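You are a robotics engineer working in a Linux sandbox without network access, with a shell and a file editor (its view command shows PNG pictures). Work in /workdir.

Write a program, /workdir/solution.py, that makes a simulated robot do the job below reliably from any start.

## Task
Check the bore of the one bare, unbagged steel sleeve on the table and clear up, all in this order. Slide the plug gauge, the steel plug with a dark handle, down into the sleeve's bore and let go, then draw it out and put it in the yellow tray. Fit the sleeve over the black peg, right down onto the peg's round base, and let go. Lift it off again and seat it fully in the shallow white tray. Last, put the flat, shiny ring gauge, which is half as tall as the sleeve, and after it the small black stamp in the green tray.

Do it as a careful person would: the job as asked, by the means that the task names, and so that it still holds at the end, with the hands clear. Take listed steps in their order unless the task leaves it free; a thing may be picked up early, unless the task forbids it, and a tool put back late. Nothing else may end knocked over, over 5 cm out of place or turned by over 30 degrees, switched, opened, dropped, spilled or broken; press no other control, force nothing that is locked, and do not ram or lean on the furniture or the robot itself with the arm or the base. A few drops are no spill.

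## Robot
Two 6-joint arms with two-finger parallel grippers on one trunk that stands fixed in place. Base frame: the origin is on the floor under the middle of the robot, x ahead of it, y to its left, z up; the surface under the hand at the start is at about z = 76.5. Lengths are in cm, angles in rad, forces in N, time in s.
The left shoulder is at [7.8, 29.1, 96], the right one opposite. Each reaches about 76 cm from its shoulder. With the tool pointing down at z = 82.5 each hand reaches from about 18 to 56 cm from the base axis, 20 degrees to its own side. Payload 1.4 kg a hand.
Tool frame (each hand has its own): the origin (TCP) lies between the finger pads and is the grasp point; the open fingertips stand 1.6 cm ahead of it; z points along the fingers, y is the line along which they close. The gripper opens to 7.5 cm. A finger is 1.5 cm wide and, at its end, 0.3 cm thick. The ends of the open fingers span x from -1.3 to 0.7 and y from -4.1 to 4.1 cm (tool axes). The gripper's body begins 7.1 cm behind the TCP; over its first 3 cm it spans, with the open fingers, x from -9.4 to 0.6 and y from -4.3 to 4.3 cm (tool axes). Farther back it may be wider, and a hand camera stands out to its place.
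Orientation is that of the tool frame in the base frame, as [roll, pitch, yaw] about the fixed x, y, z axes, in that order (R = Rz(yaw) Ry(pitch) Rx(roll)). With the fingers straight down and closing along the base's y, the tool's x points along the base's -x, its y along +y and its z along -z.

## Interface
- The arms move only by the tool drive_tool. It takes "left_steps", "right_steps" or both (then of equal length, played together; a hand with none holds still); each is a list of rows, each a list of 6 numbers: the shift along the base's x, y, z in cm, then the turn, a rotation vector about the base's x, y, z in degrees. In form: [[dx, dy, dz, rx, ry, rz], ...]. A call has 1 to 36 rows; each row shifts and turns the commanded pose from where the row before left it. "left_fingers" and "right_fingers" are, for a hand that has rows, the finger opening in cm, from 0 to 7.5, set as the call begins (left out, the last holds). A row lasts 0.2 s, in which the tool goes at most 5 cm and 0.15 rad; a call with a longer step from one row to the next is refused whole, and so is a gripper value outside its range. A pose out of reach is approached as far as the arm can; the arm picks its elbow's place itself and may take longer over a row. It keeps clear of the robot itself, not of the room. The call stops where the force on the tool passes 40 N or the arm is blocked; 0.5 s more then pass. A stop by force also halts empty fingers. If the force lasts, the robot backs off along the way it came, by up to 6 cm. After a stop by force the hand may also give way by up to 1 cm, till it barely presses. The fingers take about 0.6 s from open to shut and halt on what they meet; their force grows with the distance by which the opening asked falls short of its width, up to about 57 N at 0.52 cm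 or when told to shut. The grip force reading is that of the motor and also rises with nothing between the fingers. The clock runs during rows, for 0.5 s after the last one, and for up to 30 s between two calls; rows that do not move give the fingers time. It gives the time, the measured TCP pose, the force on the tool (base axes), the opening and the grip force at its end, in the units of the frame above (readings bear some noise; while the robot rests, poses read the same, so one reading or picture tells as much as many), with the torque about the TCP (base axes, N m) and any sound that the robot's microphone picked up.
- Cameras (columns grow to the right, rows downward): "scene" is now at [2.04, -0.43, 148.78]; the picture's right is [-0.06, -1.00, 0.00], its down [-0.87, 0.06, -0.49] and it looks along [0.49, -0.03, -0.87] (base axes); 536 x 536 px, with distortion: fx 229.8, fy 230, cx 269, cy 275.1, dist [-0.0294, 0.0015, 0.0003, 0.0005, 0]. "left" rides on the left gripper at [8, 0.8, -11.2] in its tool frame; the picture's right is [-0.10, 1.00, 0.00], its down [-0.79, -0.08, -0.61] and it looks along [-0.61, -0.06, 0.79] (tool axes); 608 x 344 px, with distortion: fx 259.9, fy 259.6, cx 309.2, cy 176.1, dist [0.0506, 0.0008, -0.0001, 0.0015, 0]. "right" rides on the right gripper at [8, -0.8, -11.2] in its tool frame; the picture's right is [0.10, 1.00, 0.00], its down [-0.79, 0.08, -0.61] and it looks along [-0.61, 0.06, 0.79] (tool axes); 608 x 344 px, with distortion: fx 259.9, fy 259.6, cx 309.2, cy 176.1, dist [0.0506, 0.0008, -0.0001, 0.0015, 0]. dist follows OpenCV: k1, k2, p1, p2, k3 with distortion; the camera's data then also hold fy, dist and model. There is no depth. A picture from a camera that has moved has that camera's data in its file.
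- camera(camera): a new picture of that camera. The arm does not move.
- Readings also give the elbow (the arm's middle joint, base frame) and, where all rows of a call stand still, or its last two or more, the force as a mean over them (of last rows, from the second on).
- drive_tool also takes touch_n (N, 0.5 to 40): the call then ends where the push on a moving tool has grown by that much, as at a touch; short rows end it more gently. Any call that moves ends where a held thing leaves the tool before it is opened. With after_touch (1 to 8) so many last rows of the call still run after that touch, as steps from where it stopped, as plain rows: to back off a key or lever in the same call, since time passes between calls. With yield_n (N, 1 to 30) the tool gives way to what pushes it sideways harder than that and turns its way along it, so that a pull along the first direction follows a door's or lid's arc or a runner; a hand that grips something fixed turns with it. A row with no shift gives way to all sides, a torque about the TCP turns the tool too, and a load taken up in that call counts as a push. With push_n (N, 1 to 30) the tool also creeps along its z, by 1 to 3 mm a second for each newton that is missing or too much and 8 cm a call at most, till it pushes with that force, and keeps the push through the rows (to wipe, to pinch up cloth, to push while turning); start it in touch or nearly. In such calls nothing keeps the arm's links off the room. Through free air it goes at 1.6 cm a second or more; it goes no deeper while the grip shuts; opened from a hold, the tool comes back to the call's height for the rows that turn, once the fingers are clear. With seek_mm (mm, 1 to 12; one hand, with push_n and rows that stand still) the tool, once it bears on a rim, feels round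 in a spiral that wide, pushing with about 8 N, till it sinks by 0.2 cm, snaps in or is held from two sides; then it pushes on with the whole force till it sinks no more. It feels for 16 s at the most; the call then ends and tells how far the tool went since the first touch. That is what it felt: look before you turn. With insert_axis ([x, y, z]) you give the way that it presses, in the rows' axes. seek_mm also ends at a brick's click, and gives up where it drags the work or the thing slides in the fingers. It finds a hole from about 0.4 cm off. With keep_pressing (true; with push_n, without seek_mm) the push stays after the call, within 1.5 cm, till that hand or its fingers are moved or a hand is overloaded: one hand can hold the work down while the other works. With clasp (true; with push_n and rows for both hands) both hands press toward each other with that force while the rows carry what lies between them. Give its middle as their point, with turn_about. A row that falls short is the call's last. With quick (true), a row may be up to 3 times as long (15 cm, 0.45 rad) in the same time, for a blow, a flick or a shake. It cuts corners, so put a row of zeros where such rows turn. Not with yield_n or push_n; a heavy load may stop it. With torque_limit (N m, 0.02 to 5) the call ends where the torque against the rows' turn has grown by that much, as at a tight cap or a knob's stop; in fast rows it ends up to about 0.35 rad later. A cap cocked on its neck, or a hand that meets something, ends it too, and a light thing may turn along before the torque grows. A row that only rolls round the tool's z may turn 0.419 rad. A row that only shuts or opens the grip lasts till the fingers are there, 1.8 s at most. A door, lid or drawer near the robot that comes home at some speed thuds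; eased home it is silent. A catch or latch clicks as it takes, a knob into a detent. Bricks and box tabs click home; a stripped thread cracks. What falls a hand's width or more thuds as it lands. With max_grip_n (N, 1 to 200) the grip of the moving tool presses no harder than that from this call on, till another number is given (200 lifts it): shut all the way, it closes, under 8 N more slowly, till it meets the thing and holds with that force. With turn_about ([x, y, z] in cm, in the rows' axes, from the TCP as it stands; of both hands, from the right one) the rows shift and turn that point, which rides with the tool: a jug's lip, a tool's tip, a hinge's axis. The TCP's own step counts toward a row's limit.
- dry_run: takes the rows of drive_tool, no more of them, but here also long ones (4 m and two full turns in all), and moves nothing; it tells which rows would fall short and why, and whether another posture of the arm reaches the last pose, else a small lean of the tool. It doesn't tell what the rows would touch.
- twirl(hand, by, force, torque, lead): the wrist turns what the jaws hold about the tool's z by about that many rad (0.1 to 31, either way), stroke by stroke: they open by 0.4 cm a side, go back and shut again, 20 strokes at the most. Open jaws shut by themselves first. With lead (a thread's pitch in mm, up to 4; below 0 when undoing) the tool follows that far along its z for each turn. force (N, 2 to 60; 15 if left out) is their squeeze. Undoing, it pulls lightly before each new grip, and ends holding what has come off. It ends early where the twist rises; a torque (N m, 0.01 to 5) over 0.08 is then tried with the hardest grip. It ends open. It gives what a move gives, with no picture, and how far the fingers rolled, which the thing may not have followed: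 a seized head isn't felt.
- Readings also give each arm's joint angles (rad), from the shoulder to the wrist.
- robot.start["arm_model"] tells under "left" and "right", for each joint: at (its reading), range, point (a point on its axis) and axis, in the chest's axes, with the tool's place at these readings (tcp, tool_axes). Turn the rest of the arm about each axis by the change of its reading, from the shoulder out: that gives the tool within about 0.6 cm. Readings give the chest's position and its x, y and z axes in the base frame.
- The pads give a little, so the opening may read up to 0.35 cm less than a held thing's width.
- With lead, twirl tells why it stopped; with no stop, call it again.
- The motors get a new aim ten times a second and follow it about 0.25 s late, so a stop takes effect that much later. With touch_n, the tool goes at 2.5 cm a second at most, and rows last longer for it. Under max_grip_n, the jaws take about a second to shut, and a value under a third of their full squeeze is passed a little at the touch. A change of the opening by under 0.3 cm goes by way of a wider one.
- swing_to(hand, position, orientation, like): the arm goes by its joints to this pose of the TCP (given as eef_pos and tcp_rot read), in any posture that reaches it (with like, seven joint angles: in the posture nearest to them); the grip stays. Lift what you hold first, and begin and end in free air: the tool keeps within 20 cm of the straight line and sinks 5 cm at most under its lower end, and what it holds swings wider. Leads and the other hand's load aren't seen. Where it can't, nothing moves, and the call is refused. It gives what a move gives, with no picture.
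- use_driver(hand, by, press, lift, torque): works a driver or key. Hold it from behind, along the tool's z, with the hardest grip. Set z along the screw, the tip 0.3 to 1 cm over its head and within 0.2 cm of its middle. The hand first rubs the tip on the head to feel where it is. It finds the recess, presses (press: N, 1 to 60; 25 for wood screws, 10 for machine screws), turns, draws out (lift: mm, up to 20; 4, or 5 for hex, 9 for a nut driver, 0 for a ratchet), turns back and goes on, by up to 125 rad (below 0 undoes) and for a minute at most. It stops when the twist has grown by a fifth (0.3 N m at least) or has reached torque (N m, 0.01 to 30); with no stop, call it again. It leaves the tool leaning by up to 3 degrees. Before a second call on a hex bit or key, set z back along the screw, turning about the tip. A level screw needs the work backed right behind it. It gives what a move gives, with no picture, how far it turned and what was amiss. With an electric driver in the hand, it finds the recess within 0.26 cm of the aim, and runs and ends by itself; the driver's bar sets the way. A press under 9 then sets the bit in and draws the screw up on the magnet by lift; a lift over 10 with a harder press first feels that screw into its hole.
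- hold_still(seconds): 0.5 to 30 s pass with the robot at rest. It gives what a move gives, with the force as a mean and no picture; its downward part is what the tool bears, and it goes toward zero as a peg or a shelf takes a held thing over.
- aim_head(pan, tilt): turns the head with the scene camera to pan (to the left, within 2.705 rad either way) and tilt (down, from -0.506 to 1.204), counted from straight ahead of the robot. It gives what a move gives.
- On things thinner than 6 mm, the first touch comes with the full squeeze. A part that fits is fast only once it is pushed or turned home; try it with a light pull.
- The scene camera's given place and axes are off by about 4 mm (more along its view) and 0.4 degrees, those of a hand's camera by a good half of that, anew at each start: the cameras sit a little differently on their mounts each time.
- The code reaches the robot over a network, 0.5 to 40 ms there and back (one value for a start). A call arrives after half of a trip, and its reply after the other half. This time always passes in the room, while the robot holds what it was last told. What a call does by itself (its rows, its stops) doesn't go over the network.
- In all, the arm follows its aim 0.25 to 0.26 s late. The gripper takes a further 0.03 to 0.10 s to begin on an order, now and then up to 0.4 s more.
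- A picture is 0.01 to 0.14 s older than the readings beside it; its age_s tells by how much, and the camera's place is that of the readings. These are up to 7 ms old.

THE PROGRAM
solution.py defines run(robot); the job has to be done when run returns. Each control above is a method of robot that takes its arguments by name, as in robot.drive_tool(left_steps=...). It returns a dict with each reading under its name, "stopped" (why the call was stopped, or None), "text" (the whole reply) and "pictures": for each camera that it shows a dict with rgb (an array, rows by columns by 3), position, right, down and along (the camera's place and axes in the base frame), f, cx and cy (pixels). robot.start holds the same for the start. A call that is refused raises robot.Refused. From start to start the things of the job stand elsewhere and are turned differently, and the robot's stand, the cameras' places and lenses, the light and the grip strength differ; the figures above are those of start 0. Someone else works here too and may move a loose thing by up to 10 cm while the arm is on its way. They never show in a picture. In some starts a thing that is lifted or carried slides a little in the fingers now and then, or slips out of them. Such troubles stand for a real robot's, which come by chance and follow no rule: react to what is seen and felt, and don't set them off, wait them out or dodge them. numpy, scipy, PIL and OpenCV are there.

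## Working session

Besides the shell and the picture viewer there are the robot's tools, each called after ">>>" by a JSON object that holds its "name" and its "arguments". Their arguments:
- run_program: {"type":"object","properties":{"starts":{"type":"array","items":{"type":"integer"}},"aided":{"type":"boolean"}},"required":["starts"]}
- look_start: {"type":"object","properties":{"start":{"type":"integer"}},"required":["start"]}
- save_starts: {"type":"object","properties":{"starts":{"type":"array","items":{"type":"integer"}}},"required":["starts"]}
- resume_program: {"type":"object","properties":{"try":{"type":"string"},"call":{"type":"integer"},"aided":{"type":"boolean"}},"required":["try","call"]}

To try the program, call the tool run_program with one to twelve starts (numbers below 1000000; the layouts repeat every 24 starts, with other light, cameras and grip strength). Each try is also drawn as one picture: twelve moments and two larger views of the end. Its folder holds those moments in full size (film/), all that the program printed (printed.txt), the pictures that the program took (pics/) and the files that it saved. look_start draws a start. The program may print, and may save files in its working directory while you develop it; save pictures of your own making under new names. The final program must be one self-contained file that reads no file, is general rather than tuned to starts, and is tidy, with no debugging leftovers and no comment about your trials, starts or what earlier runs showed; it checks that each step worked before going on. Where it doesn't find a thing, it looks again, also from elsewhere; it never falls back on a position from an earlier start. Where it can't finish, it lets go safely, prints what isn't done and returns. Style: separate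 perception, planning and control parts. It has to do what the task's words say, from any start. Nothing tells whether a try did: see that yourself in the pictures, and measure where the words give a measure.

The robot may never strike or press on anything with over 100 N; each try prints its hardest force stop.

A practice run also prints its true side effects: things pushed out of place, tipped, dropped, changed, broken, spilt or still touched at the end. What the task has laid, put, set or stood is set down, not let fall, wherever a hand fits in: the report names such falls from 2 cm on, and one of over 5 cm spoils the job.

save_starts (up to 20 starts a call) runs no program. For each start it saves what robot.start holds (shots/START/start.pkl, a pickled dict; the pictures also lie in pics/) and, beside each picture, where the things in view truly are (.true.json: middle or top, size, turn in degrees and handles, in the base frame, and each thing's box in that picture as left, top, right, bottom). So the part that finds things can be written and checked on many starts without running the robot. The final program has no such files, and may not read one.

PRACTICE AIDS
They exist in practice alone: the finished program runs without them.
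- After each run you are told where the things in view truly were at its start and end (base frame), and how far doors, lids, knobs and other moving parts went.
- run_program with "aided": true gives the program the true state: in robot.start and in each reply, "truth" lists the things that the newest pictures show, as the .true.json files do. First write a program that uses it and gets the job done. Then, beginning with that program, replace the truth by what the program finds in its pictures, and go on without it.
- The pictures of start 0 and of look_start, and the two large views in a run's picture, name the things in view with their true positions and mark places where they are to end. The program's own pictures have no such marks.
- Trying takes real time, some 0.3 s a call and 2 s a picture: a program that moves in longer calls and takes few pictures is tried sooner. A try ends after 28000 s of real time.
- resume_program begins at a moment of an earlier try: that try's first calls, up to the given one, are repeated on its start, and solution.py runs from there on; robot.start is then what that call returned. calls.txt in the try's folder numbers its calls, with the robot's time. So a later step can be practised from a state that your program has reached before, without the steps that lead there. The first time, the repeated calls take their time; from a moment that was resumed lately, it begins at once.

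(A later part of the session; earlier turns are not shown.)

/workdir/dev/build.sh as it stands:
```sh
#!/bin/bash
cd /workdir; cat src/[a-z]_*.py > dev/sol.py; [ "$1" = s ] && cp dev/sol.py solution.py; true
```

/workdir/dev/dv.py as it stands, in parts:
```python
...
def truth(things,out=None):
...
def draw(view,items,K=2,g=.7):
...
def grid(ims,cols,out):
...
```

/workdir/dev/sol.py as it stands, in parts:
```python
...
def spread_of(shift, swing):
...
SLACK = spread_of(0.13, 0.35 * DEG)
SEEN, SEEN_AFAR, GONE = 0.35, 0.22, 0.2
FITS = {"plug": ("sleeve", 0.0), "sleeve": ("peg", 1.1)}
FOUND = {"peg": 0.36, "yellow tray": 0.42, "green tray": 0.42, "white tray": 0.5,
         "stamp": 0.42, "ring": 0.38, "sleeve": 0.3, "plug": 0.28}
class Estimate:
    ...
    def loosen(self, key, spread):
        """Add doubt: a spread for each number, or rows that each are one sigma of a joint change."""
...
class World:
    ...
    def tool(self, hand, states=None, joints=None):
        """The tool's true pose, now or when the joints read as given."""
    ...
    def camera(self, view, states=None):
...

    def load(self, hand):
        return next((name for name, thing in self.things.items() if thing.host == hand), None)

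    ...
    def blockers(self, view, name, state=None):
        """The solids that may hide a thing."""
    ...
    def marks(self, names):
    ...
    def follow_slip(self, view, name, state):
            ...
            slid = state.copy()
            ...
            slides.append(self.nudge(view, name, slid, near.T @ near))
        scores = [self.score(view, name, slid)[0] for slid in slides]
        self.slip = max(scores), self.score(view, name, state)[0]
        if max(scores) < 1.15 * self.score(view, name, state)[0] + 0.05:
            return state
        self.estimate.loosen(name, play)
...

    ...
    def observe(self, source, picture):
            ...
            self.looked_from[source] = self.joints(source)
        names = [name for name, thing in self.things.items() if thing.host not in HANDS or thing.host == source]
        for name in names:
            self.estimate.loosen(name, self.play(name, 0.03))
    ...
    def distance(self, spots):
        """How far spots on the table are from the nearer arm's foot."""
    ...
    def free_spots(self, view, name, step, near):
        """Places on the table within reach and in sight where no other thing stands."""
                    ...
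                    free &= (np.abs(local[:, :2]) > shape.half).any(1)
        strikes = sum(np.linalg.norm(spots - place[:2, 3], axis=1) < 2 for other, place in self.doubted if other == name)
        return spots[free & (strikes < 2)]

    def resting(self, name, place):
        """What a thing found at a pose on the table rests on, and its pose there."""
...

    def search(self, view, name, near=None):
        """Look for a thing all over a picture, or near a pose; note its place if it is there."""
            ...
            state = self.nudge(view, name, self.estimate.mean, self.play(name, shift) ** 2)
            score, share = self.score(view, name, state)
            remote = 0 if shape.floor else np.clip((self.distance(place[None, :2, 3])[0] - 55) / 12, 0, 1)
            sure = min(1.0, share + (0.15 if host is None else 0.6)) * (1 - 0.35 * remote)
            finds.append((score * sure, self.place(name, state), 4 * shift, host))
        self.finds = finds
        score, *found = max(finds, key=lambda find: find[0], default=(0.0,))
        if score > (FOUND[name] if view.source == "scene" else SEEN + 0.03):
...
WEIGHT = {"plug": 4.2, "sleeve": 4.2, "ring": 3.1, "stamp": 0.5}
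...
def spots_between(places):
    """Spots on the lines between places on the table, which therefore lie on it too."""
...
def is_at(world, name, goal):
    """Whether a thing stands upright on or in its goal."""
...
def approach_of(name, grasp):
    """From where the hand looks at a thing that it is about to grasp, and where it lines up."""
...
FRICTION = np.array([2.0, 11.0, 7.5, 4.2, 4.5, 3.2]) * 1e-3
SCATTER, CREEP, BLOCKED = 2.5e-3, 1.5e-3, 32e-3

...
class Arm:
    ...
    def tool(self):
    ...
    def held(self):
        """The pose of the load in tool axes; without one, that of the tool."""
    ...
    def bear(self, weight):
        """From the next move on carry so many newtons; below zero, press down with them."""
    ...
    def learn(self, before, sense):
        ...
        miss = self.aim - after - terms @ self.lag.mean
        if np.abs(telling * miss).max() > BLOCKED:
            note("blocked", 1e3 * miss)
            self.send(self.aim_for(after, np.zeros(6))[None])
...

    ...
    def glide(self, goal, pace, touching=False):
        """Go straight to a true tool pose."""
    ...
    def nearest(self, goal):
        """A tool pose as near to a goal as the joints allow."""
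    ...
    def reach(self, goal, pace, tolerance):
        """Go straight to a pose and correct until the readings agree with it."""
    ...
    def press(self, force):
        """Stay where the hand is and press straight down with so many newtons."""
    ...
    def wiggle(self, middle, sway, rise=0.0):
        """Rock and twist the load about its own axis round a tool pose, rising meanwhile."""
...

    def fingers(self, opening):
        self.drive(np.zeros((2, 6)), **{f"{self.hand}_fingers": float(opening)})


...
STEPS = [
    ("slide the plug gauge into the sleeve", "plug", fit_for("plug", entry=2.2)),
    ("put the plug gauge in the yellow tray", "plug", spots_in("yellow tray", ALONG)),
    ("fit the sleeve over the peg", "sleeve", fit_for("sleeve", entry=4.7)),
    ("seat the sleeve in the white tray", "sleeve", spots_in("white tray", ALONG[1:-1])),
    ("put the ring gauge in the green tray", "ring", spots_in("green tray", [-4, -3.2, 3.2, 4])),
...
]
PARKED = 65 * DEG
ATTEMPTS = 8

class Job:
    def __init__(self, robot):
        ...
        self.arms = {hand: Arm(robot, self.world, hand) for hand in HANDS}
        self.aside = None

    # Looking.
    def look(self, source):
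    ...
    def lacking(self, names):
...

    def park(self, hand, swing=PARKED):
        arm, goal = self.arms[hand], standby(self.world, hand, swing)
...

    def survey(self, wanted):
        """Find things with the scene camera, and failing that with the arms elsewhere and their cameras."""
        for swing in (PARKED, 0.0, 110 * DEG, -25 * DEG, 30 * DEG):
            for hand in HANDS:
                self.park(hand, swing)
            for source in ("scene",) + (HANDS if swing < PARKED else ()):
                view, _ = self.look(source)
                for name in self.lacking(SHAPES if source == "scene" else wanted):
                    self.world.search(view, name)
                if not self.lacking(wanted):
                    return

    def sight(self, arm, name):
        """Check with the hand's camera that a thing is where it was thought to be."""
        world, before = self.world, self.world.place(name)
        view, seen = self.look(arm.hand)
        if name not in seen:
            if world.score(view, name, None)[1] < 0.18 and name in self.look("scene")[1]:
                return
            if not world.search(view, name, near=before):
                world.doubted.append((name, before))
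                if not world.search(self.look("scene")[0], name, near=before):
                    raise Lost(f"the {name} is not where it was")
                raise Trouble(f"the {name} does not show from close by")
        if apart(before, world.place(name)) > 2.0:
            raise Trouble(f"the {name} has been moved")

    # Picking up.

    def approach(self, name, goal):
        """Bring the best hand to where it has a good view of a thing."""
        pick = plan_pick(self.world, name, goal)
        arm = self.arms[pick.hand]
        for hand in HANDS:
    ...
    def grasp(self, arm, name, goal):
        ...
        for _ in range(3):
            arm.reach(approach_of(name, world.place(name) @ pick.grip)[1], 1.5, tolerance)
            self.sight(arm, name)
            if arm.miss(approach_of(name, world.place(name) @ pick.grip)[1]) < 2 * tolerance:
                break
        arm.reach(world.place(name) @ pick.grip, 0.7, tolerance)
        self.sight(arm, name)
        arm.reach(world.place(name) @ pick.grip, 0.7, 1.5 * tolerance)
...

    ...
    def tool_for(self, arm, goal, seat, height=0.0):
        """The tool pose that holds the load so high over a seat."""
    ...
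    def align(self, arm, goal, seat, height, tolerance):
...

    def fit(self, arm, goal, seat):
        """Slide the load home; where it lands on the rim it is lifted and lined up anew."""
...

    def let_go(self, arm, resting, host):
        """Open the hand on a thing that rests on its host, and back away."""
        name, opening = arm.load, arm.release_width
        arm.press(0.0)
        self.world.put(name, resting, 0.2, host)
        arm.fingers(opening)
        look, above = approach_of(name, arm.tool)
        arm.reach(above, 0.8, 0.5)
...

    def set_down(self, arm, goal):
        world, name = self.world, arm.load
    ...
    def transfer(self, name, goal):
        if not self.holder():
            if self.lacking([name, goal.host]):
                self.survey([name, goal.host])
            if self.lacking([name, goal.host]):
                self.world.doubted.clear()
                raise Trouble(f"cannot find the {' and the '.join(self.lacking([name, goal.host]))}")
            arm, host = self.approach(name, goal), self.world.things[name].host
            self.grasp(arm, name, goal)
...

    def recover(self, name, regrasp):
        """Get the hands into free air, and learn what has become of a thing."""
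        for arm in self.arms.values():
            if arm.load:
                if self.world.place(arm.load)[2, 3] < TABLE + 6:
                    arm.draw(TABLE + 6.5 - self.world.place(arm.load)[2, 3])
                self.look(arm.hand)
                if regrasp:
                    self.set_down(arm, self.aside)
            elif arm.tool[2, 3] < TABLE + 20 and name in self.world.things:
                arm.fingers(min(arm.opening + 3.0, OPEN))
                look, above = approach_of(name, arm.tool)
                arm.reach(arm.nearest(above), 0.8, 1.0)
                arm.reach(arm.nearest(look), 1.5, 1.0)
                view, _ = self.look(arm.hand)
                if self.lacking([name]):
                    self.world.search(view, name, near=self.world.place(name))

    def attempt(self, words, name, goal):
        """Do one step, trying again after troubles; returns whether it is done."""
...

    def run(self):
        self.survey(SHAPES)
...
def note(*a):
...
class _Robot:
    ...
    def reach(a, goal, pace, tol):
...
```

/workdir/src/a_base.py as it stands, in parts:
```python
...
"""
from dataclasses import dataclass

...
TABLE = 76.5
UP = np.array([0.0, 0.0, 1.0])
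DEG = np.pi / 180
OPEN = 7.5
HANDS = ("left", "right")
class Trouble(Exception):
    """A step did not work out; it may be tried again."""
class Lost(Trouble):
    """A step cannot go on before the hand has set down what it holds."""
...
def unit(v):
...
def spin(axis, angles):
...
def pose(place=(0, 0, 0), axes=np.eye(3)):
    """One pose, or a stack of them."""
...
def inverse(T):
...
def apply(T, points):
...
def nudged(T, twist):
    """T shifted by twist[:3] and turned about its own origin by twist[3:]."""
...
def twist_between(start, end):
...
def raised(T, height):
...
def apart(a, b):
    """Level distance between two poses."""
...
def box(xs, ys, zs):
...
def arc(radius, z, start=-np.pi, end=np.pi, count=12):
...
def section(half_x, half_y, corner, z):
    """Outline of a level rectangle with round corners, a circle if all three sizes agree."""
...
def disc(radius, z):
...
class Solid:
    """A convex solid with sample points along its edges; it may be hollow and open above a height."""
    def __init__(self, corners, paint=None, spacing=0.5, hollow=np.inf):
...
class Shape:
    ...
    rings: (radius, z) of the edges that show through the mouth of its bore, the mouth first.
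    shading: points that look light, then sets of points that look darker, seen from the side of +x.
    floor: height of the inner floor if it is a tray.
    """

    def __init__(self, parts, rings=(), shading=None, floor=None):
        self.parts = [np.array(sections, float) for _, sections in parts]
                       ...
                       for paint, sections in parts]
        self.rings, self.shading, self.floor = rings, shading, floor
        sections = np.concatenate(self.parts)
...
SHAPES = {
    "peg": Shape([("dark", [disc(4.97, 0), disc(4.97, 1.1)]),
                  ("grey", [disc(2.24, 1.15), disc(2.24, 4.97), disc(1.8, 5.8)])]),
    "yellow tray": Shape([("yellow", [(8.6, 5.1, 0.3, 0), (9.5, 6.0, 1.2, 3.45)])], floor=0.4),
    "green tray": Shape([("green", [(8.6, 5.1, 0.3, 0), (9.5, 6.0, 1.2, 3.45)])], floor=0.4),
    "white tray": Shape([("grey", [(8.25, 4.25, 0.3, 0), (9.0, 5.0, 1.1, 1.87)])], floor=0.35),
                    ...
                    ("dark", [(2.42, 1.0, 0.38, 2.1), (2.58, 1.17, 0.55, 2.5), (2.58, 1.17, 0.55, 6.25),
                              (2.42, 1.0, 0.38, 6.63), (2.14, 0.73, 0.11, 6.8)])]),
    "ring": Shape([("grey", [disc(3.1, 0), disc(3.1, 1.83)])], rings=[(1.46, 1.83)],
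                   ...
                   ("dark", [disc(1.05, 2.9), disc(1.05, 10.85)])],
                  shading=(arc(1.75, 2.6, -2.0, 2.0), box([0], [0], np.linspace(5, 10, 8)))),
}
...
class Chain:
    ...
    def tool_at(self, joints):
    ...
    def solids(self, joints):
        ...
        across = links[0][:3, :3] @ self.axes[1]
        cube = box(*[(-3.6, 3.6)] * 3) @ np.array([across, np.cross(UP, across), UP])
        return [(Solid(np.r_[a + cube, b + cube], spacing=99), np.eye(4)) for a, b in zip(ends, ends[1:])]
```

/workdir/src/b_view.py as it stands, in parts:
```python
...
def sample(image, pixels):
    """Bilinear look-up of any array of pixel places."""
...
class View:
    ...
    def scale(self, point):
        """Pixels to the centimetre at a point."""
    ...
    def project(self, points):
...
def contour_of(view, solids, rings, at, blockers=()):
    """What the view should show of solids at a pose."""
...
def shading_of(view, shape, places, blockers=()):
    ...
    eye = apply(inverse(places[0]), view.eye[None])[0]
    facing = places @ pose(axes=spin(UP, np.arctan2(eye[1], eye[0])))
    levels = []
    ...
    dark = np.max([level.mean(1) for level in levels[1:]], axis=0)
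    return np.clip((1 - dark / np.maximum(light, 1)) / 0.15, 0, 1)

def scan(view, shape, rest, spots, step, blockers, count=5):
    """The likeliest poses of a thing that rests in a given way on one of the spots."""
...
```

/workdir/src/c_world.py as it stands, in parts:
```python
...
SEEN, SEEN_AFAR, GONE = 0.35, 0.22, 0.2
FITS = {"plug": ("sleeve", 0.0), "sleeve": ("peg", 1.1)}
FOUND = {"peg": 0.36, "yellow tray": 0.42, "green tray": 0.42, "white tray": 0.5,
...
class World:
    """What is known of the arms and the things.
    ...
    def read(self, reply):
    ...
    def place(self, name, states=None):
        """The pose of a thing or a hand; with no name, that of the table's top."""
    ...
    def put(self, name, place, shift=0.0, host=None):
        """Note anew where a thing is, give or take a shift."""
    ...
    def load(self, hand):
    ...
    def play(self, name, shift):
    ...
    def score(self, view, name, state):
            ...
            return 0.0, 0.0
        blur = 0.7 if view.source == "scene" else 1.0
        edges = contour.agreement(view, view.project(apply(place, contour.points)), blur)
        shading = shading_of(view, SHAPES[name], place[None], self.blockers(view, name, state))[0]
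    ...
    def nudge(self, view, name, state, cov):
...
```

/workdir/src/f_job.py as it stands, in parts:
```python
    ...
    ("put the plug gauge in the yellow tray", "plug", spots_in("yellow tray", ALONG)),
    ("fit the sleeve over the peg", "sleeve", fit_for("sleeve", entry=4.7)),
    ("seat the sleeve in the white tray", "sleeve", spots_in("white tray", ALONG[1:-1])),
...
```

View /workdir/view/a.png

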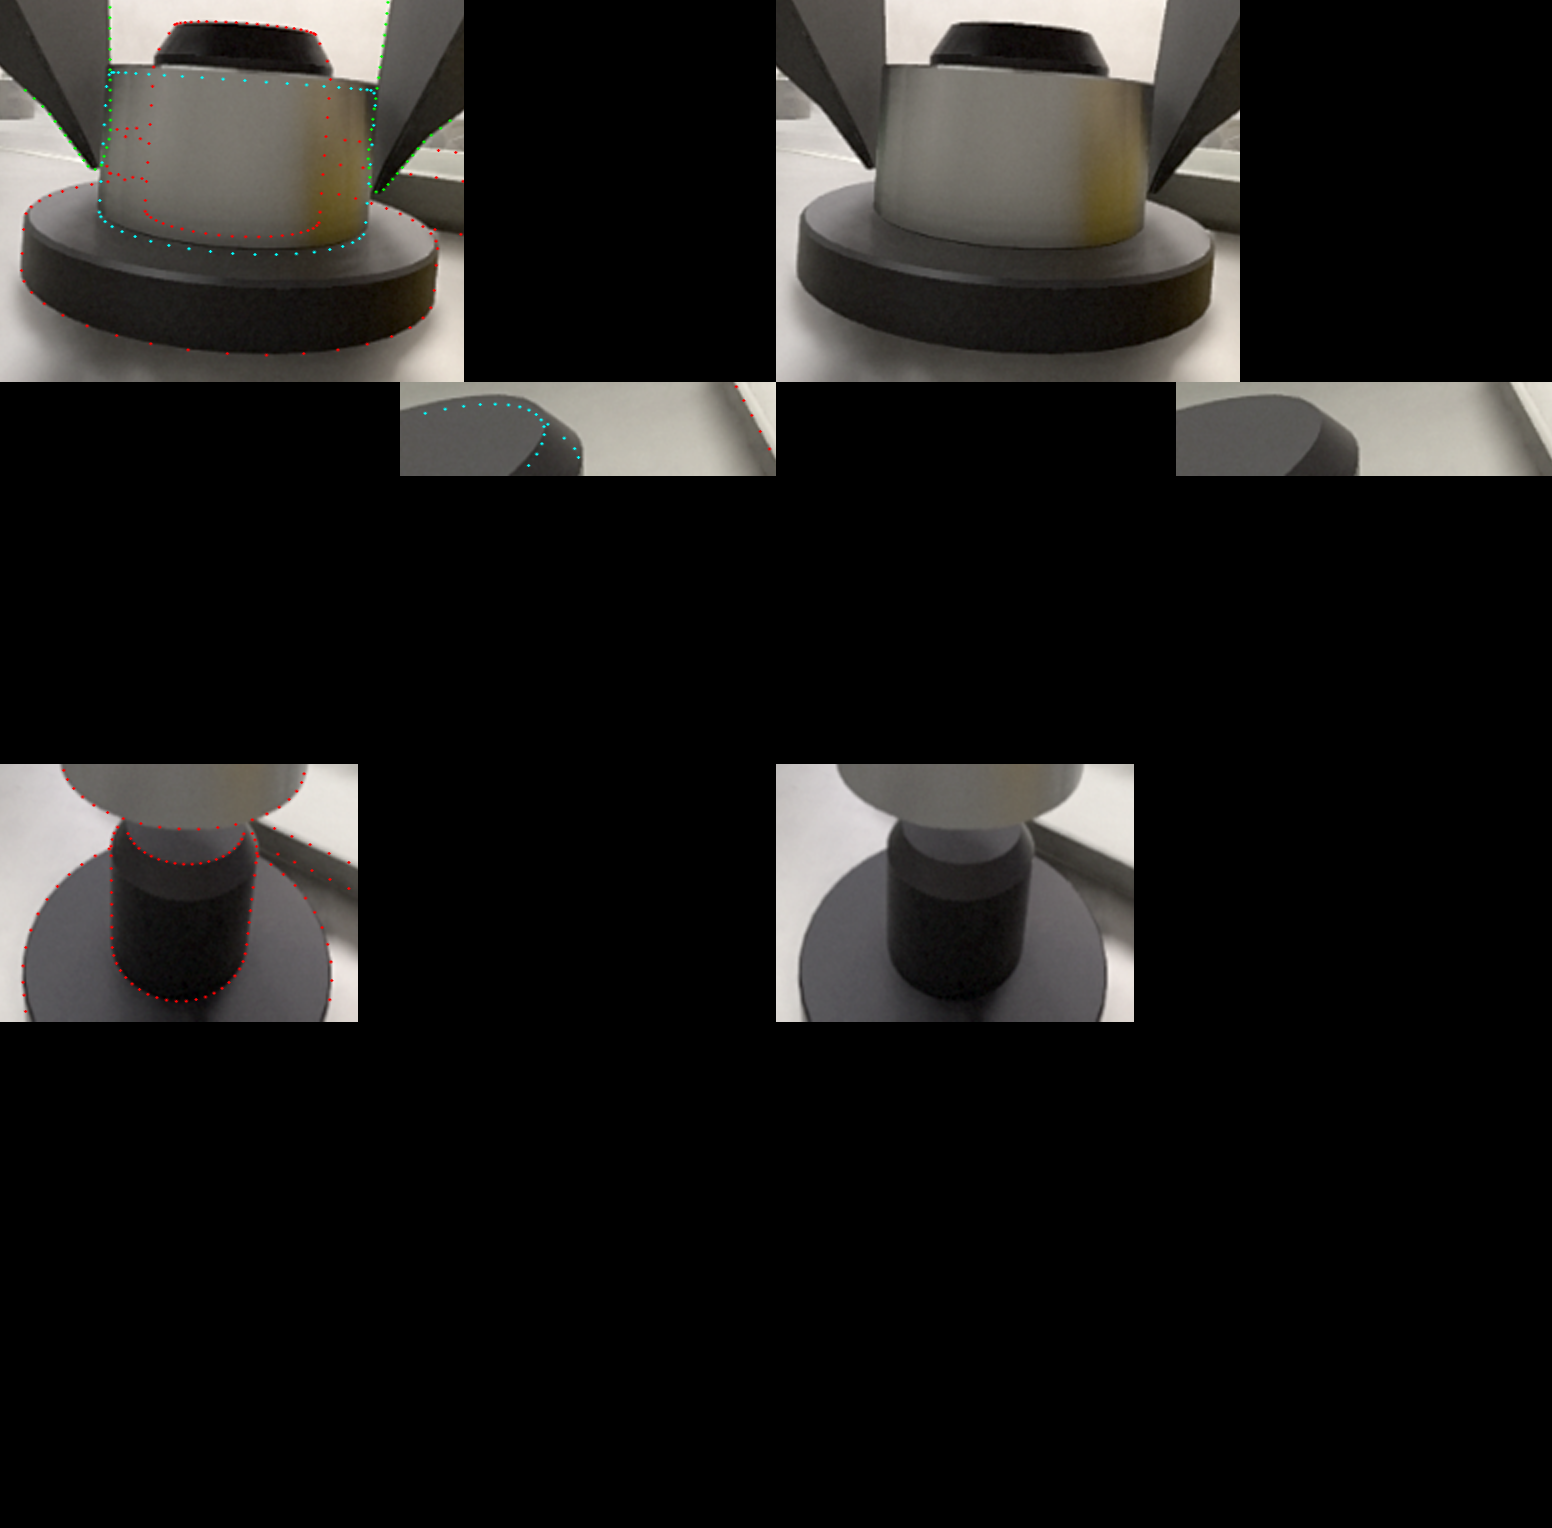

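```bash
cd /workdir/dev; cat sc5.py sc6.py; ls ../shots | wc -l; ls ../shots/0 ../shots/0/pics
```

```text
from dv import *
R={}
for s in range(int(sys.argv[1]),64,2):
    d=pickle.load(open(f'shots/{s}/start.pkl','rb'));T=truth(json.load(open(f'shots/{s}/pics/000_scene.true.json'))['things'])
    for h in HANDS: truth(json.load(open(f'shots/{s}/pics/000_{h}.true.json'))['things'],T)
    w=World(d);v,_=w.observe('scene',d['pictures']['scene'])
    for n in SHAPES:
        w.finds=[];w.search(v,n);F=w.finds;w.things.pop(n,None);tr=None
        if n in T:
            w.put(n,T[n],0.0);tr=w.score(v,n,None)[1];w.things.pop(n)
        R[s,n]=([(f[0],f[1],min([(apart(f[1],T[k])-(0 if k==n or not SHAPES[k].floor else 5),k) for k in T])) for f in F],T.get(n),tr)
        if SHAPES[n].floor and n in T and n!='white tray': w.put(n,T[n],0.0)
pickle.dump(R,open(f'dev/sc5_{sys.argv[1]}.pkl','wb'))
from dv import *
R={}
for k in(0,1): R.update(pickle.load(open(f'dev/sc5_{k}.pkl','rb')))
for n in SHAPES:
    tp=[];fp={}
    for (s,m),(F,T,share) in R.items():
        if m!=n: continue
        if T is not None and share>.8: tp.append((round(float(max([f[0] for f in F if apart(f[1],T)<2],default=0)),2),s))
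        for sc,P,(d,k) in F:
            if T is None or apart(P,T)>(8 if SHAPES[n].floor else 2): fp.setdefault(k if d<5 else 'other',[]).append((round(float(sc),2),s,P[:2,3].round().astype(int).tolist()))
    tp.sort();print(n,len(tp),'true low',tp[:5],'median',tp[len(tp)//2][0]);print('    false',{k:sorted(v)[::-1][:2] for k,v in fp.items() if max(v)[0]>.22})
64
../shots/0:
pics
start.pkl

../shots/0/pics:
000_left.json
000_left.png
000_left.true.json
000_right.json
000_right.png
000_right.true.json
000_scene.json
000_scene.png
000_scene.true.json
```

```bash
cd /workdir; python - <<'E'
def sub(f,a,b,c=1):
    s=open(f).read(); assert s.count(a)>=1,(f,a); open(f,'w').write(s.replace(a,b) if c==0 else s.replace(a,b,c))
A='src/a_base.py';B='src/b_view.py';C='src/c_world.py'
sub(A,'''[("dark", [disc(4.97, 0), disc(4.97, 1.1)]),
                  ("grey", [disc(2.24, 1.15), disc(2.24, 4.97), disc(1.8, 5.8)])]''','''[("dark", [disc(4.97, 0), disc(4.97, 1.1), disc(4.87, 1.2)]),
                  ("grey", [disc(2.25, 1.23), disc(2.26, 4.97), disc(1.8, 5.8)])]''')
sub(C,'"sleeve": ("peg", 1.1)','"sleeve": ("peg", 1.2)')
sub(C,'''        blur = 0.7 if view.source == "scene" else 1.0
''','''        blur = 0.7 if view.source == "scene" else max(1.0, 0.08 * view.scale(place[:3, 3]))
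''')
sub('src/f_job.py','entry=4.7','entry=4.6')
E
dev/build.sh; OMP_NUM_THREADS=1 python - <<'E'
import sys;sys.path.insert(0,'dev')
from dv import *
R={}
for s in range(64):
    d=pickle.load(open(f'shots/{s}/start.pkl','rb'));T=truth(json.load(open(f'shots/{s}/pics/000_scene.true.json'))['things'])
    w=World(d);v,_=w.observe('scene',d['pictures']['scene'])
    for n in ('plug','stamp','peg'):
        if n not in T: continue
        w.put(n,T[n],0);st=w.nudge(v,n,w.estimate.mean,w.play(n,.7)**2);sc,sh=w.score(v,n,st);P=w.place(n,st);w.things.pop(n)
        if sh<.9 or sc<.25: continue
        eye=apply(inverse(P),v.eye[None])[0];F=P@pose(axes=spin(UP,np.arctan2(eye[1],eye[0])))
        g=lambda pts:sample(v.paint['grey'],v.project(apply(F,pts)))
        if n=='plug': a,b=g(SHAPES[n].shading[0]).mean(),g(SHAPES[n].shading[1]).mean();c=g(arc(4,0,-2,2)).mean()
        if n=='stamp': a,b=g(arc(4.5,0,-2,2)).mean(),g(box([0],[0],np.linspace(3.5,6.5,6))).mean();c=a
        if n=='peg': a,b=g(arc(6.5,0,-2,2)).mean(),g(arc(3.6,1.2)).mean();c=a
        R.setdefault(n,[]).append((b/a,b/c,b,a))
for n,r in R.items(): print(n,len(r),'\n',np.percentile(np.array(r),[0,5,50,95,100],axis=0).T)
E
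```

```text
plug 53 
 [[  0.18   0.19   0.24   0.29   0.31]
 [  0.19   0.21   0.25   0.31   0.34]
 [ 18.37  20.51  25.85  34.84  45.64]
 [ 74.53  88.3  113.7  137.37 194.97]]
stamp 40 
 [[  0.28   0.3    0.4    0.48   0.54]
 [  0.28   0.3    0.4    0.48   0.54]
 [ 41.93  46.48  57.8   74.52  77.61]
 [115.39 121.12 150.23 178.23 241.37]]
peg 54 
 [[  0.26   0.26   0.28   0.31   0.35]
 [  0.26   0.26   0.28   0.31   0.35]
 [ 24.46  29.8   36.26  44.85  66.56]
 [ 93.99 113.28 128.38 144.94 190.51]]
```

```bash
cd /workdir; cat > dev/ed.py <<'E'
def sub(f,a,b):
    f='/workdir/src/'+{'A':'a_base','B':'b_view','C':'c_world','D':'d_plan','E':'e_control','F':'f_job','Z':'z_dev'}[f]+'.py'
    s=open(f).read(); assert s.count(a)==1,(f,s.count(a),a); open(f,'w').write(s.replace(a,b))
def between(f,a,z,b):
    f='/workdir/src/'+{'A':'a_base','B':'b_view','C':'c_world','D':'d_plan','E':'e_control','F':'f_job','Z':'z_dev'}[f]+'.py'
    s=open(f).read(); assert s.count(a)==1,(f,s.count(a),a); i=s.index(a); j=s.index(z,i+1) if z else len(s); open(f,'w').write(s[:i]+b+s[j:])
E
cd dev; python - <<'E'
from ed import *
sub('A','''    shading: points that look light, then sets of points that look darker, seen from the side of +x.
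''','''    shading: points that look light, then sets of points that look darker, seen from the side of +x.
    shade: the most that the darker points have of the light ones' brightness.
''')
sub('A',"def __init__(self, parts, rings=(), shading=None, floor=None):","def __init__(self, parts, rings=(), shading=None, shade=0.85, floor=None):")
sub('A',"self.rings, self.shading, self.floor = rings, shading, floor","self.rings, self.shading, self.shade, self.floor = rings, shading, shade, floor")
sub('A',"np.linspace(5, 10, 8)))),","np.linspace(5, 10, 8))), shade=0.42),")
sub('B',"return np.clip((1 - dark / np.maximum(light, 1)) / 0.15, 0, 1)","return np.clip(1 + (shape.shade - dark / np.maximum(light, 1)) / 0.15, 0, 1)")
sub('A','''        cube = box(*[(-3.6, 3.6)] * 3) @ np.array([across, np.cross(UP, across), UP])
        return [(Solid(np.r_[a + cube, b + cube], spacing=99), np.eye(4)) for a, b in zip(ends, ends[1:])]
''','''        cube = box(*[(-1, 1)] * 3) @ np.array([across, np.cross(UP, across), UP])
        ends = [end + size * cube for end, size in zip(ends, (2.2, 3.0, 3.2, 3.2, 3.2))]
        return [(Solid(np.r_[a, b], spacing=99), np.eye(4)) for a, b in zip(ends, ends[1:])]
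''')
sub('C',"SEEN, SEEN_AFAR, GONE = 0.35, 0.22, 0.2","SEEN, SEEN_AFAR, GONE, FOUND_CLOSE = 0.35, 0.22, 0.2, 0.43")
sub('C','''        scores = [self.score(view, name, slid)[0] for slid in slides]
        self.slip = max(scores), self.score(view, name, state)[0]
        if max(scores) < 1.15 * self.score(view, name, state)[0] + 0.05:
''','''        score, share = self.score(view, name, state)
        scores, shares = np.array([self.score(view, name, slid) for slid in slides]).T
        scores *= np.sqrt(np.minimum(shares / max(share, 0.1), 1))
        self.slip = max(scores), score
        if max(scores) < 1.15 * max(score, 0.1) + 0.05:
''')
sub('C','''        names = [name for name, thing in self.things.items() if thing.host not in HANDS or thing.host == source]
''','''        names = self.marks(self.things) if source == "scene" else \\
            [name for name, thing in self.things.items() if thing.host not in HANDS or thing.host == source]
''')
sub('C','''        strikes = sum(np.linalg.norm(spots - place[:2, 3], axis=1) < 2 for other, place in self.doubted if other == name)
        return spots[free & (strikes < 2)]
''','''        return spots[free]
''')
between('C',"    def search(self, view, name, near=None):",None,'''    def trust(self, name, place):
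        """Less than 1 for a place out of easy reach; nothing where a close look has shown that a thing is not."""
        if any(other == name and apart(place, empty) < 2.0 for other, empty in self.doubted):
            return 0.0
        return 1 - (0 if SHAPES[name].floor else 0.35) * np.clip((self.distance(place[None, :2, 3])[0] - 55) / 12, 0, 1)

    def search(self, view, name, near=None):
        """Look for a thing all over a picture, or near a pose; note its place if it is there."""
        shape, finds = SHAPES[name], []
        before = (self.place(name), 0.3, self.things[name].host) if name in self.things else None
        step = 1.0 if shape.floor else 0.5
        view.camera = self.camera(view)
        places = scan(view, shape, np.eye(4), self.free_spots(view, name, step, near), step, self.blockers(view, name))
        guesses = [(*self.resting(name, place), 0.7 * step) for place in places]
        host, seat = FITS.get(name, (None, 0))
        if before and host in self.marks(self.things):
            guesses.append((host, raised(self.place(host), seat), 0.03))
        for host, place, shift in guesses:
            self.put(name, place, 0.0, host)
            state = self.nudge(view, name, self.estimate.mean, self.play(name, shift) ** 2)
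            score, share = self.score(view, name, state)
            score *= min(1.0, share + (0.15 if host is None else 0.45)) * self.trust(name, self.place(name, state))
            finds.append((score, self.place(name, state), 4 * shift, host))
        self.finds = finds
        score, *found = max(finds, key=lambda find: find[0], default=(0.0,))
        if score > (FOUND[name] if view.source == "scene" else FOUND_CLOSE):
            self.put(name, *found)
            self.fit(view, [name], self.estimate.mean)
            return True
        if before:
            self.put(name, *before)
            self.things[name].missing = True
        else:
            self.things.pop(name, None)
        return False
''')
sub('E',"SCATTER, CREEP, BLOCKED = 2.5e-3, 1.5e-3, 32e-3","SCATTER, CREEP = 2.5e-3, 1.5e-3\nBLOCKED = spread_of(1.5, 0.045)")
sub('E',"        if np.abs(telling * miss).max() > BLOCKED:\n","        if (np.abs(twist_between(*self.chain.tool_at(np.array([after, after + telling * miss])))) > BLOCKED).any():\n")
between('F',"    def survey(self, wanted):","    # Picking up.",'''    def survey(self, wanted):
        """Find things with the scene camera, failing that with the arms elsewhere, and then with their cameras."""
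        for sources in (["scene"], HANDS):
            for swing in SWINGS:
                for hand in HANDS:
                    self.park(hand, swing)
                for source in sources:
                    view, _ = self.look(source)
                    for name in self.lacking(SHAPES if source == "scene" else wanted):
                        self.world.search(view, name)
                    if not self.lacking(wanted):
                        return

    def sight(self, arm, name):
        """Make sure with the hand's camera where a thing is; look round for it if it is not there."""
        world, before = self.world, self.world.place(name)
        view, seen = self.look(arm.hand)
        if name not in seen:
            if world.things[name].missing and world.things[name].host is None:
                world.doubted.append((name, before))
            afar, seen = self.look("scene")
            if name not in seen and not (world.search(afar, name, near=before) or world.search(view, name, near=before)):
                raise Lost(f"the {name} is not where it was")
        if apart(before, world.place(name)) > 2.0:
            raise Trouble(f"the {name} has been moved")

    def glance(self, arm, name):
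        """Refine the estimate from close by; a thing must not have gone meanwhile."""
        self.look(arm.hand)
        if name and self.world.things[name].missing:
            raise Trouble(f"the {name} has been moved")

''')
sub('F',"PARKED = 65 * DEG\n","SWINGS = np.array([65, 110, 0, -25, 30]) * DEG\n")
sub('F',"def park(self, hand, swing=PARKED):","def park(self, hand, swing=SWINGS[0]):")
sub('F','''[1], 1.5, tolerance)
            self.sight(arm, name)''','''[1], 1.5, tolerance)
            self.glance(arm, name)''')
sub('F','''0.7, tolerance)
        self.sight(arm, name)''','''0.7, tolerance)
        self.glance(arm, name)''')
sub('F','''            self.look(arm.hand)
            if goal.host and self.world.things[goal.host].missing:
                raise Trouble(f"the {goal.host} has been moved")
''','''            self.glance(arm, goal.host)
''')
between('F',"    def fit(self, arm, goal, seat):","    def let_go",'''    def enter(self, arm, goal, seat):
        """Start the load into a close fit: on the rim it is rocked, then lifted and lined up anew."""
        if goal.depth > goal.entry + 0.5:
            self.align(arm, goal, seat, goal.depth + 0.7, 0.15)
        for attempt in range(6):
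            aside = -0.2 * (attempt > 0) * spin(UP, 2.4 * (attempt - 1)) @ unit(-arm.tool[:3, 0] * [1, 1, 0])
            aimed = nudged(seat, np.r_[aside @ self.world.place(goal.host)[:3, :3], 0, 0, 0])
            arm.bear(WEIGHT[arm.load])
            self.align(arm, goal, aimed, goal.entry + 0.55, 0.12)
            arm.glide(self.tool_for(arm, goal, aimed, goal.entry - 0.9), 0.25, touching=True)
            note("enter", self.height(arm, goal), twist_between(arm.tool, self.tool_for(arm, goal, seat)))
            if self.height(arm, goal) > goal.entry - 0.4:
                arm.bear(0.0)
                arm.wiggle(self.tool_for(arm, goal, aimed, self.height(arm, goal)), 2.5 * DEG, -0.2)
                note("rock", self.height(arm, goal), twist_between(arm.tool, self.tool_for(arm, goal, seat)))
            if self.height(arm, goal) < goal.entry - 0.4:
                return
        raise Trouble(f"the {arm.load} does not go into the fit")

    def fit(self, arm, goal, seat):
        """Slide the load home, rocking it where it sticks. Its host is loose and follows it."""
        self.enter(arm, goal, seat)
        for sway in (0.0, 1.0, 1.0, 1.5, 1.5, 2.2, 3.0):
            height = self.height(arm, goal)
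            if sway:
                arm.bear(-2.0 * sway)
                arm.wiggle(self.tool_for(arm, goal, seat, height), sway * DEG, -min(height, 0.6))
            else:
                self.world.centre(goal.host, arm.load)
                arm.glide(self.tool_for(arm, goal, seat, -0.2), 0.3, touching=True)
            note("wiggle", self.height(arm, goal), twist_between(arm.tool, self.tool_for(arm, goal, seat)))
            self.world.centre(goal.host, arm.load)
            if self.height(arm, goal) < 0.3:
                break
            self.look(arm.hand)

''')
sub('C','''    def load(self, hand):''','''    def centre(self, name, other):
        """Note that a standing thing has followed another that is fitted to it."""
        shift = (self.place(other) - self.place(name))[:3, 3] * [1, 1, 0]
        self.things[name].anchor[:3, 3] += shift @ self.place(self.things[name].host)[:3, :3]
        self.estimate.loosen(name, self.play(name, 0.15))

    def load(self, hand):''')
E
cd ..; dev/build.sh; (OMP_NUM_THREADS=1 python dev/sc5.py 0 & OMP_NUM_THREADS=1 python dev/sc5.py 1; wait); python dev/sc6.py; cd dev; OMP_NUM_THREADS=1 python - <<'E'
from lk import *
for run,i,ns in (('010_start8',5,['ring']),('010_start11',1,list(SHAPES))):
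    w,src,p,tr=load(run,i);v,seen=w.observe(src,p)
    for n in ns: print(n,w.search(v,n),[(round(float(f[0]),2),f[1][:2,3]) for f in sorted(w.finds,key=lambda f:-f[0])[:2]])
E
```

```text
peg 54 true low [(0.46, 56), (0.47, 31), (0.47, 39), (0.48, 4), (0.48, 10)] median 0.51
    false {'other': [(0.54, 6, [52, -8]), (0.54, 2, [51, -8])], 'peg': [(0.27, 57, [53, -7]), (0.27, 39, [53, -3])], 'ring': [(0.3, 48, [34, 32]), (0.29, 37, [28, 28])], 'sleeve': [(0.31, 4, [36, 3]), (0.3, 39, [43, 5])], 'stamp': [(0.23, 9, [45, 9]), (0.22, 20, [39, 22])]}
yellow tray 33 true low [(0.54, 27), (0.55, 1), (0.56, 49), (0.58, 25), (0.58, 46)] median 0.6
    false {'other': [(0.58, 22, [56, 20]), (0.57, 57, [59, -24])]}
green tray 4 true low [(0.6, 6), (0.63, 50), (0.63, 54), (0.65, 2)] median 0.63
    false {'other': [(0.43, 15, [59, 19]), (0.42, 51, [49, 22])], 'ring': [(0.24, 4, [36, 28]), (0.24, 4, [36, 27])]}
white tray 33 true low [(0.62, 31), (0.62, 46), (0.63, 48), (0.63, 56), (0.64, 5)] median 0.65
    false {'other': [(0.68, 2, [62, -6]), (0.67, 60, [58, -12])], 'ring': [(0.32, 2, [34, 33]), (0.23, 7, [35, 35])], 'stamp': [(0.39, 9, [40, 9]), (0.34, 26, [35, 1])], 'peg': [(0.34, 62, [43, -8]), (0.31, 32, [48, 28])], 'sleeve': [(0.43, 59, [40, -1]), (0.35, 44, [34, -1])]}
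stamp 40 true low [(0.39, 40), (0.44, 42), (0.44, 45), (0.45, 9), (0.46, 0)] median 0.51
    false {'other': [(0.36, 63, [52, 12]), (0.36, 22, [59, -25])], 'stamp': [(0.43, 41, [37, 18]), (0.4, 28, [40, 15])], 'sleeve': [(0.34, 54, [33, -8]), (0.34, 39, [44, 5])], 'plug': [(0.43, 61, [42, -18]), (0.43, 6, [51, -23])], 'peg': [(0.32, 7, [49, -5]), (0.31, 34, [48, -4])], 'white tray': [(0.27, 48, [63, -12]), (0.27, 45, [63, -11])], 'green tray': [(0.29, 46, [26, 44])], 'ring': [(0.29, 47, [34, 33])]}
ring 13 true low [(0.58, 54), (0.61, 7), (0.65, 29), (0.65, 48), (0.66, 22)] median 0.68
    false {'sleeve': [(0.32, 21, [38, 2]), (0.28, 50, [40, -10])], 'peg': [(0.28, 53, [44, -9]), (0.28, 26, [50, -8])], 'other': [(0.31, 53, [42, 23]), (0.23, 51, [41, 14])], 'stamp': [(0.27, 36, [31, 11]), (0.26, 60, [31, 11])]}
sleeve 63 true low [(0.3, 26), (0.36, 46), (0.36, 56), (0.36, 59), (0.37, 33)] median 0.47
    false {'peg': [(0.38, 26, [50, -8]), (0.37, 57, [55, -8])], 'other': [(0.37, 54, [50, -8]), (0.33, 2, [50, -9])], 'ring': [(0.59, 50, [37, 29]), (0.55, 5, [31, 32])], 'sleeve': [(0.32, 11, [40, -2]), (0.3, 63, [39, 4])], 'stamp': [(0.41, 62, [28, 11]), (0.41, 47, [28, 8])], 'white tray': [(0.24, 1, [64, -13]), (0.22, 56, [61, 37])]}
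plug 56 true low [(0.33, 11), (0.34, 26), (0.35, 10), (0.35, 25), (0.35, 35)] median 0.41
    false {'stamp': [(0.44, 54, [33, 1]), (0.42, 41, [36, 18])], 'ring': [(0.29, 7, [35, 39]), (0.27, 17, [43, 37])], 'other': [(0.32, 41, [35, 17]), (0.3, 4, [39, 14])], 'plug': [(0.3, 54, [46, -20]), (0.26, 57, [39, -19])]}
ring True [(0.7, array([ 3.31, 54.45])), (0.23, array([51.98, 52.96]))]
peg True [(0.49, array([55.99, -6.84])), (0.25, array([42.47, 30.09]))]
yellow tray True [(0.53, array([ 58.77, -23.76])), (0.51, array([ 58.83, -23.42]))]
green tray True [(0.62, array([59.43, 23.01])), (0.59, array([59.93, 23.41]))]
white tray True [(0.65, array([67.81, -5.52])), (0.64, array([67.74, -5.45]))]
stamp True [(0.51, array([51.94,  4.99])), (0.43, array([27.29, 69.08]))]
ring True [(0.68, array([44.87, 32.01])), (0.28, array([40.3 , -2.04]))]
sleeve True [(0.39, array([44.22, -0.55])), (0.24, array([73.82, 26.09]))]
plug True [(0.37, array([ 47.28, -23.71])), (0.19, array([20.67, 50.83]))]
```

```bash
cd /workdir/dev; python - <<'E'
from ed import *
sub('A','''(2.14, 0.73, 0.11, 6.8)])]),''','''(2.14, 0.73, 0.11, 6.8)])],
                   shading=(section(4.6, 3.1, 1.4, 0), *(box([x], (-0.5, 0.5), (3, 4.5, 6)) for x in (-1.9, 1.9))),
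                   shade=0.7),''')
sub('A',"then sets of points that look darker, seen from the side of +x.","then sets of points that look darker; if it is round, as seen from +x.")
sub('B',"facing = places @ pose(axes=spin(UP, np.arctan2(eye[1], eye[0])))","facing = places @ pose(axes=spin(UP, shape.round * np.arctan2(eye[1], eye[0])))")
E
cd ..; dev/build.sh; OMP_NUM_THREADS=1 python - <<'E'
import sys;sys.path.insert(0,'dev')
from dv import *
from lk import load
R=[]
for s in range(64):
    d=pickle.load(open(f'shots/{s}/start.pkl','rb'));T=truth(json.load(open(f'shots/{s}/pics/000_scene.true.json'))['things'])
    w=World(d);v,_=w.observe('scene',d['pictures']['scene']);n='stamp'
    if n not in T: continue
    w.put(n,T[n],0);st=w.nudge(v,n,w.estimate.mean,w.play(n,.7)**2);sc,sh=w.score(v,n,st);P=w.place(n,st);w.things.pop(n)
    if sh<.9 or sc<.2: continue
    L=[sample(v.paint['grey'],v.project(apply(P,p))).mean() for p in SHAPES[n].shading];R.append(max(L[1:])/L[0])
print(np.sort(R))
for s in (61,6,41,40):
    d=pickle.load(open(f'shots/{s}/start.pkl','rb'));w=World(d);v,_=w.observe('scene',d['pictures']['scene']);w.search(v,'stamp');print(s,[(round(float(f[0]),2),f[1][:2,3]) for f in sorted(w.finds,key=lambda f:-f[0])[:3]])
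w,src,p,tr=load('010_start11',1);v,seen=w.observe(src,p);w.search(v,'stamp');print([(round(float(f[0]),2),f[1][:2,3]) for f in sorted(w.finds,key=lambda f:-f[0])[:3]])
E
```

```text
[0.27 0.29 0.32 0.33 0.33 0.35 0.35 0.36 0.39 0.39 0.4  0.41 0.42 0.43 0.43 0.43 0.43 0.43 0.43 0.43 0.44 0.45 0.45 0.46 0.46 0.46 0.46 0.47 0.47 0.48 0.49 0.49 0.5  0.5  0.5  0.5  0.5  0.51 0.52 0.52]
61 [(0.48, array([26.95, 16.19])), (0.42, array([ 41.57, -17.59])), (0.3, array([ 39.01, -17.71]))]
6 [(0.6, array([36.53,  0.47])), (0.42, array([34.72,  0.23])), (0.4, array([ 50.67, -22.59]))]
41 [(0.43, array([38.04, 19.14])), (0.42, array([36.65, 18.14])), (0.31, array([39.35, 19.92]))]
40 [(0.43, array([45.56,  3.41])), (0.32, array([43.3,  3.2])), (0.31, array([ 33.6 , -20.06]))]
[(0.5, array([51.84,  5.12])), (0.43, array([26.11, 66.42])), (0.41, array([27.09, 68.84]))]
```

```bash
cd /workdir; sed -i 's/shade=0.7),/shade=0.56),/' src/a_base.py; dev/build.sh; OMP_NUM_THREADS=1 python - <<'E'
import sys;sys.path.insert(0,'dev')
from dv import *
from lk import load
ims=[]
def show(w,v):
    w.search(v,'stamp');F=sorted(w.finds,key=lambda f:-f[0])[:3];print([(round(float(f[0]),2),f[1][:2,3]) for f in F])
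    for f in F:
        sh=SHAPES['stamp'];im=draw(v,[(contour_of(v,sh.solids,(),f[1]),f[1],(0,0,255))],4);c=(4*v.project(f[1][None,:3,3]+3*UP)[0]).astype(int);im=cv2.copyMakeBorder(im,100,100,100,100,0);ims.append(im[c[1]:c[1]+200,c[0]:c[0]+200])
for s in (61,6,41):
    d=pickle.load(open(f'shots/{s}/start.pkl','rb'));w=World(d);v,_=w.observe('scene',d['pictures']['scene']);show(w,v)
w,src,p,tr=load('010_start11',1);v,seen=w.observe(src,p);show(w,v)
grid(ims,6,'view/a.png')
E
```

```text
[(0.48, array([26.95, 16.19])), (0.41, array([ 41.54, -17.59])), (0.26, array([41.81, -9.03]))]
[(0.6, array([36.53,  0.47])), (0.4, array([ 50.67, -22.59])), (0.26, array([55.41, 11.14]))]
[(0.43, array([38.04, 19.14])), (0.31, array([ 40.81, -12.58])), (0.31, array([39.35, 19.92]))]
[(0.5, array([51.84,  5.12])), (0.43, array([26.11, 66.42])), (0.41, array([27.09, 68.84]))]
```

View /workdir/view/a.png

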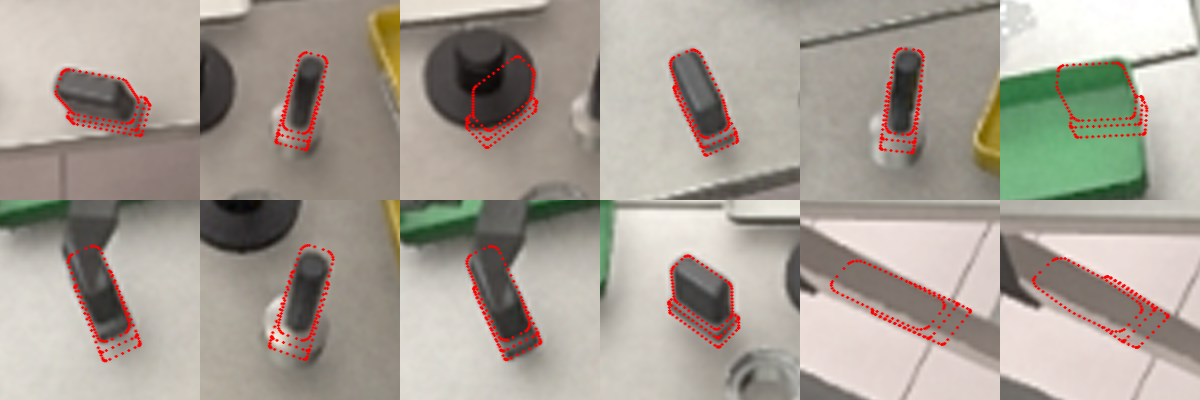

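```bash
cd /workdir/dev; python - <<'E'
from ed import *
sub('F',"for name in self.lacking(SHAPES if source == \"scene\" else wanted):\n                        self.world.search(view, name)",
"for name in dict.fromkeys([*wanted, *(SHAPES if source == \"scene\" else ())]):\n                        if self.lacking([name]):\n                            self.world.search(view, name)")
sub('F','''    def sight(self, arm, name):''','''    def find(self, names):
        """Know where things are; if one is nowhere, it may have been taken for another."""
        if self.lacking(names):
            self.survey(names)
        if self.lacking(names):
            for name, thing in self.world.things.items():
                thing.missing |= name in WEIGHT and thing.host is None
            self.survey(names)
        if self.lacking(names):
            self.world.doubted.clear()
            raise Trouble(f"cannot find the {' and the '.join(self.lacking(names))}")

    def sight(self, arm, name):''')
sub('F','''            if self.lacking([name, goal.host]):
                self.survey([name, goal.host])
            if self.lacking([name, goal.host]):
                self.world.doubted.clear()
                raise Trouble(f"cannot find the {' and the '.join(self.lacking([name, goal.host]))}")
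''','''            self.find([goal.host, name])
''')
between('F',"    def run(self):",None,'''    def holds(self, name, goal):
        """Whether a thing is still where it was put, seen from afar or else from close by."""
        if name not in self.look("scene")[1]:
            try:
                self.find([goal.host, name])
                self.approach(name, goal)
            except Trouble:
                return False
        return is_at(self.world, name, goal)

    def work(self):
        """Do the steps in order, and do them again from the first one whose result has not held."""
        self.survey(SHAPES)
        self.aside = spots_between(np.array([self.world.place(name)[:2, 3] for name in self.world.things]))
        for _ in range(3):
            while self.done < len(STEPS):
                if not self.attempt(*STEPS[self.done]):
                    return
                self.done += 1
            for hand in HANDS:
                self.park(hand)
            self.done = next((k for k, (_, name, goal) in enumerate(STEPS)
                              if not goal.entry and not self.holds(name, goal)), len(STEPS))
            if self.done == len(STEPS):
                return

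    def put_away(self, arm):
        """Set down what a hand still holds: on a free spot, or else straight below."""
        try:
            self.recover(arm.load, regrasp=True)
        except (Trouble, self.robot.Refused):
            if arm.load:
                with suppress(Trouble):
                    arm.glide(arm.nearest(raised(arm.tool, TABLE - self.world.place(arm.load)[2, 3])), 0.3, touching=True)
                self.let_go(arm, self.world.place(arm.load), None)

    def run(self):
        try:
            self.work()
        except (Trouble, self.robot.Refused) as trouble:
            print(f"Cannot go on: {trouble}.")
        for hand, arm in self.arms.items():
            with suppress(Trouble, self.robot.Refused):
                if arm.load:
                    self.put_away(arm)
                self.withdraw(arm, "sleeve")
                self.park(hand)
        for words, _, _ in STEPS[self.done:]:
            print(f"Not done: {words}.")


def run(robot):
    Job(robot).run()
''')
sub('F',"        self.aside = None\n","        self.aside, self.done = None, 0\n")
sub('A',"from dataclasses import","from contextlib import suppress\nfrom dataclasses import")
between('F',"    def recover(self, name, regrasp):","    def attempt(",'''    def recover(self, name, regrasp):
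        """Get the hands into free air, and learn what has become of a thing."""
        for arm in self.arms.values():
            if arm.load:
                if self.world.place(arm.load)[2, 3] < TABLE + 6:
                    arm.draw(TABLE + 6.5 - self.world.place(arm.load)[2, 3])
                self.look(arm.hand)
                if regrasp:
                    self.set_down(arm, self.aside)
            elif arm.tool[2, 3] < TABLE + 20:
                arm.withdraw()
                view, _ = self.look(arm.hand)
                if name in self.world.things and self.lacking([name]):
                    self.world.search(view, name, near=self.world.place(name))

''')
sub('F','''                self.withdraw(arm, "sleeve")
''','''                arm.withdraw()
''')
between('F',"    def let_go(self, arm, resting, host):","    def set_down(",'''    def let_go(self, arm, resting, host):
        """Open the hand on a thing that rests on its host, and back away."""
        arm.press(0.0)
        self.world.put(arm.load, resting, 0.2, host)
        arm.withdraw()

''')
sub('E','''    def fingers(self, opening):''','''    def withdraw(self):
        """If the hand is down at a thing, open it and back off to where it has a view of that thing."""
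        if self.reached:
            name, grasp = self.reached
            if self.opening < OPEN - 0.3:
                self.fingers(self.release_width)
            look, above = approach_of(name, grasp)
            self.reach(self.nearest(above), 0.8, 0.5)
            self.reach(self.nearest(look), 1.5, 1.0)
            self.reached = None

    def fingers(self, opening):''')
E
```

```text
(no output)
```

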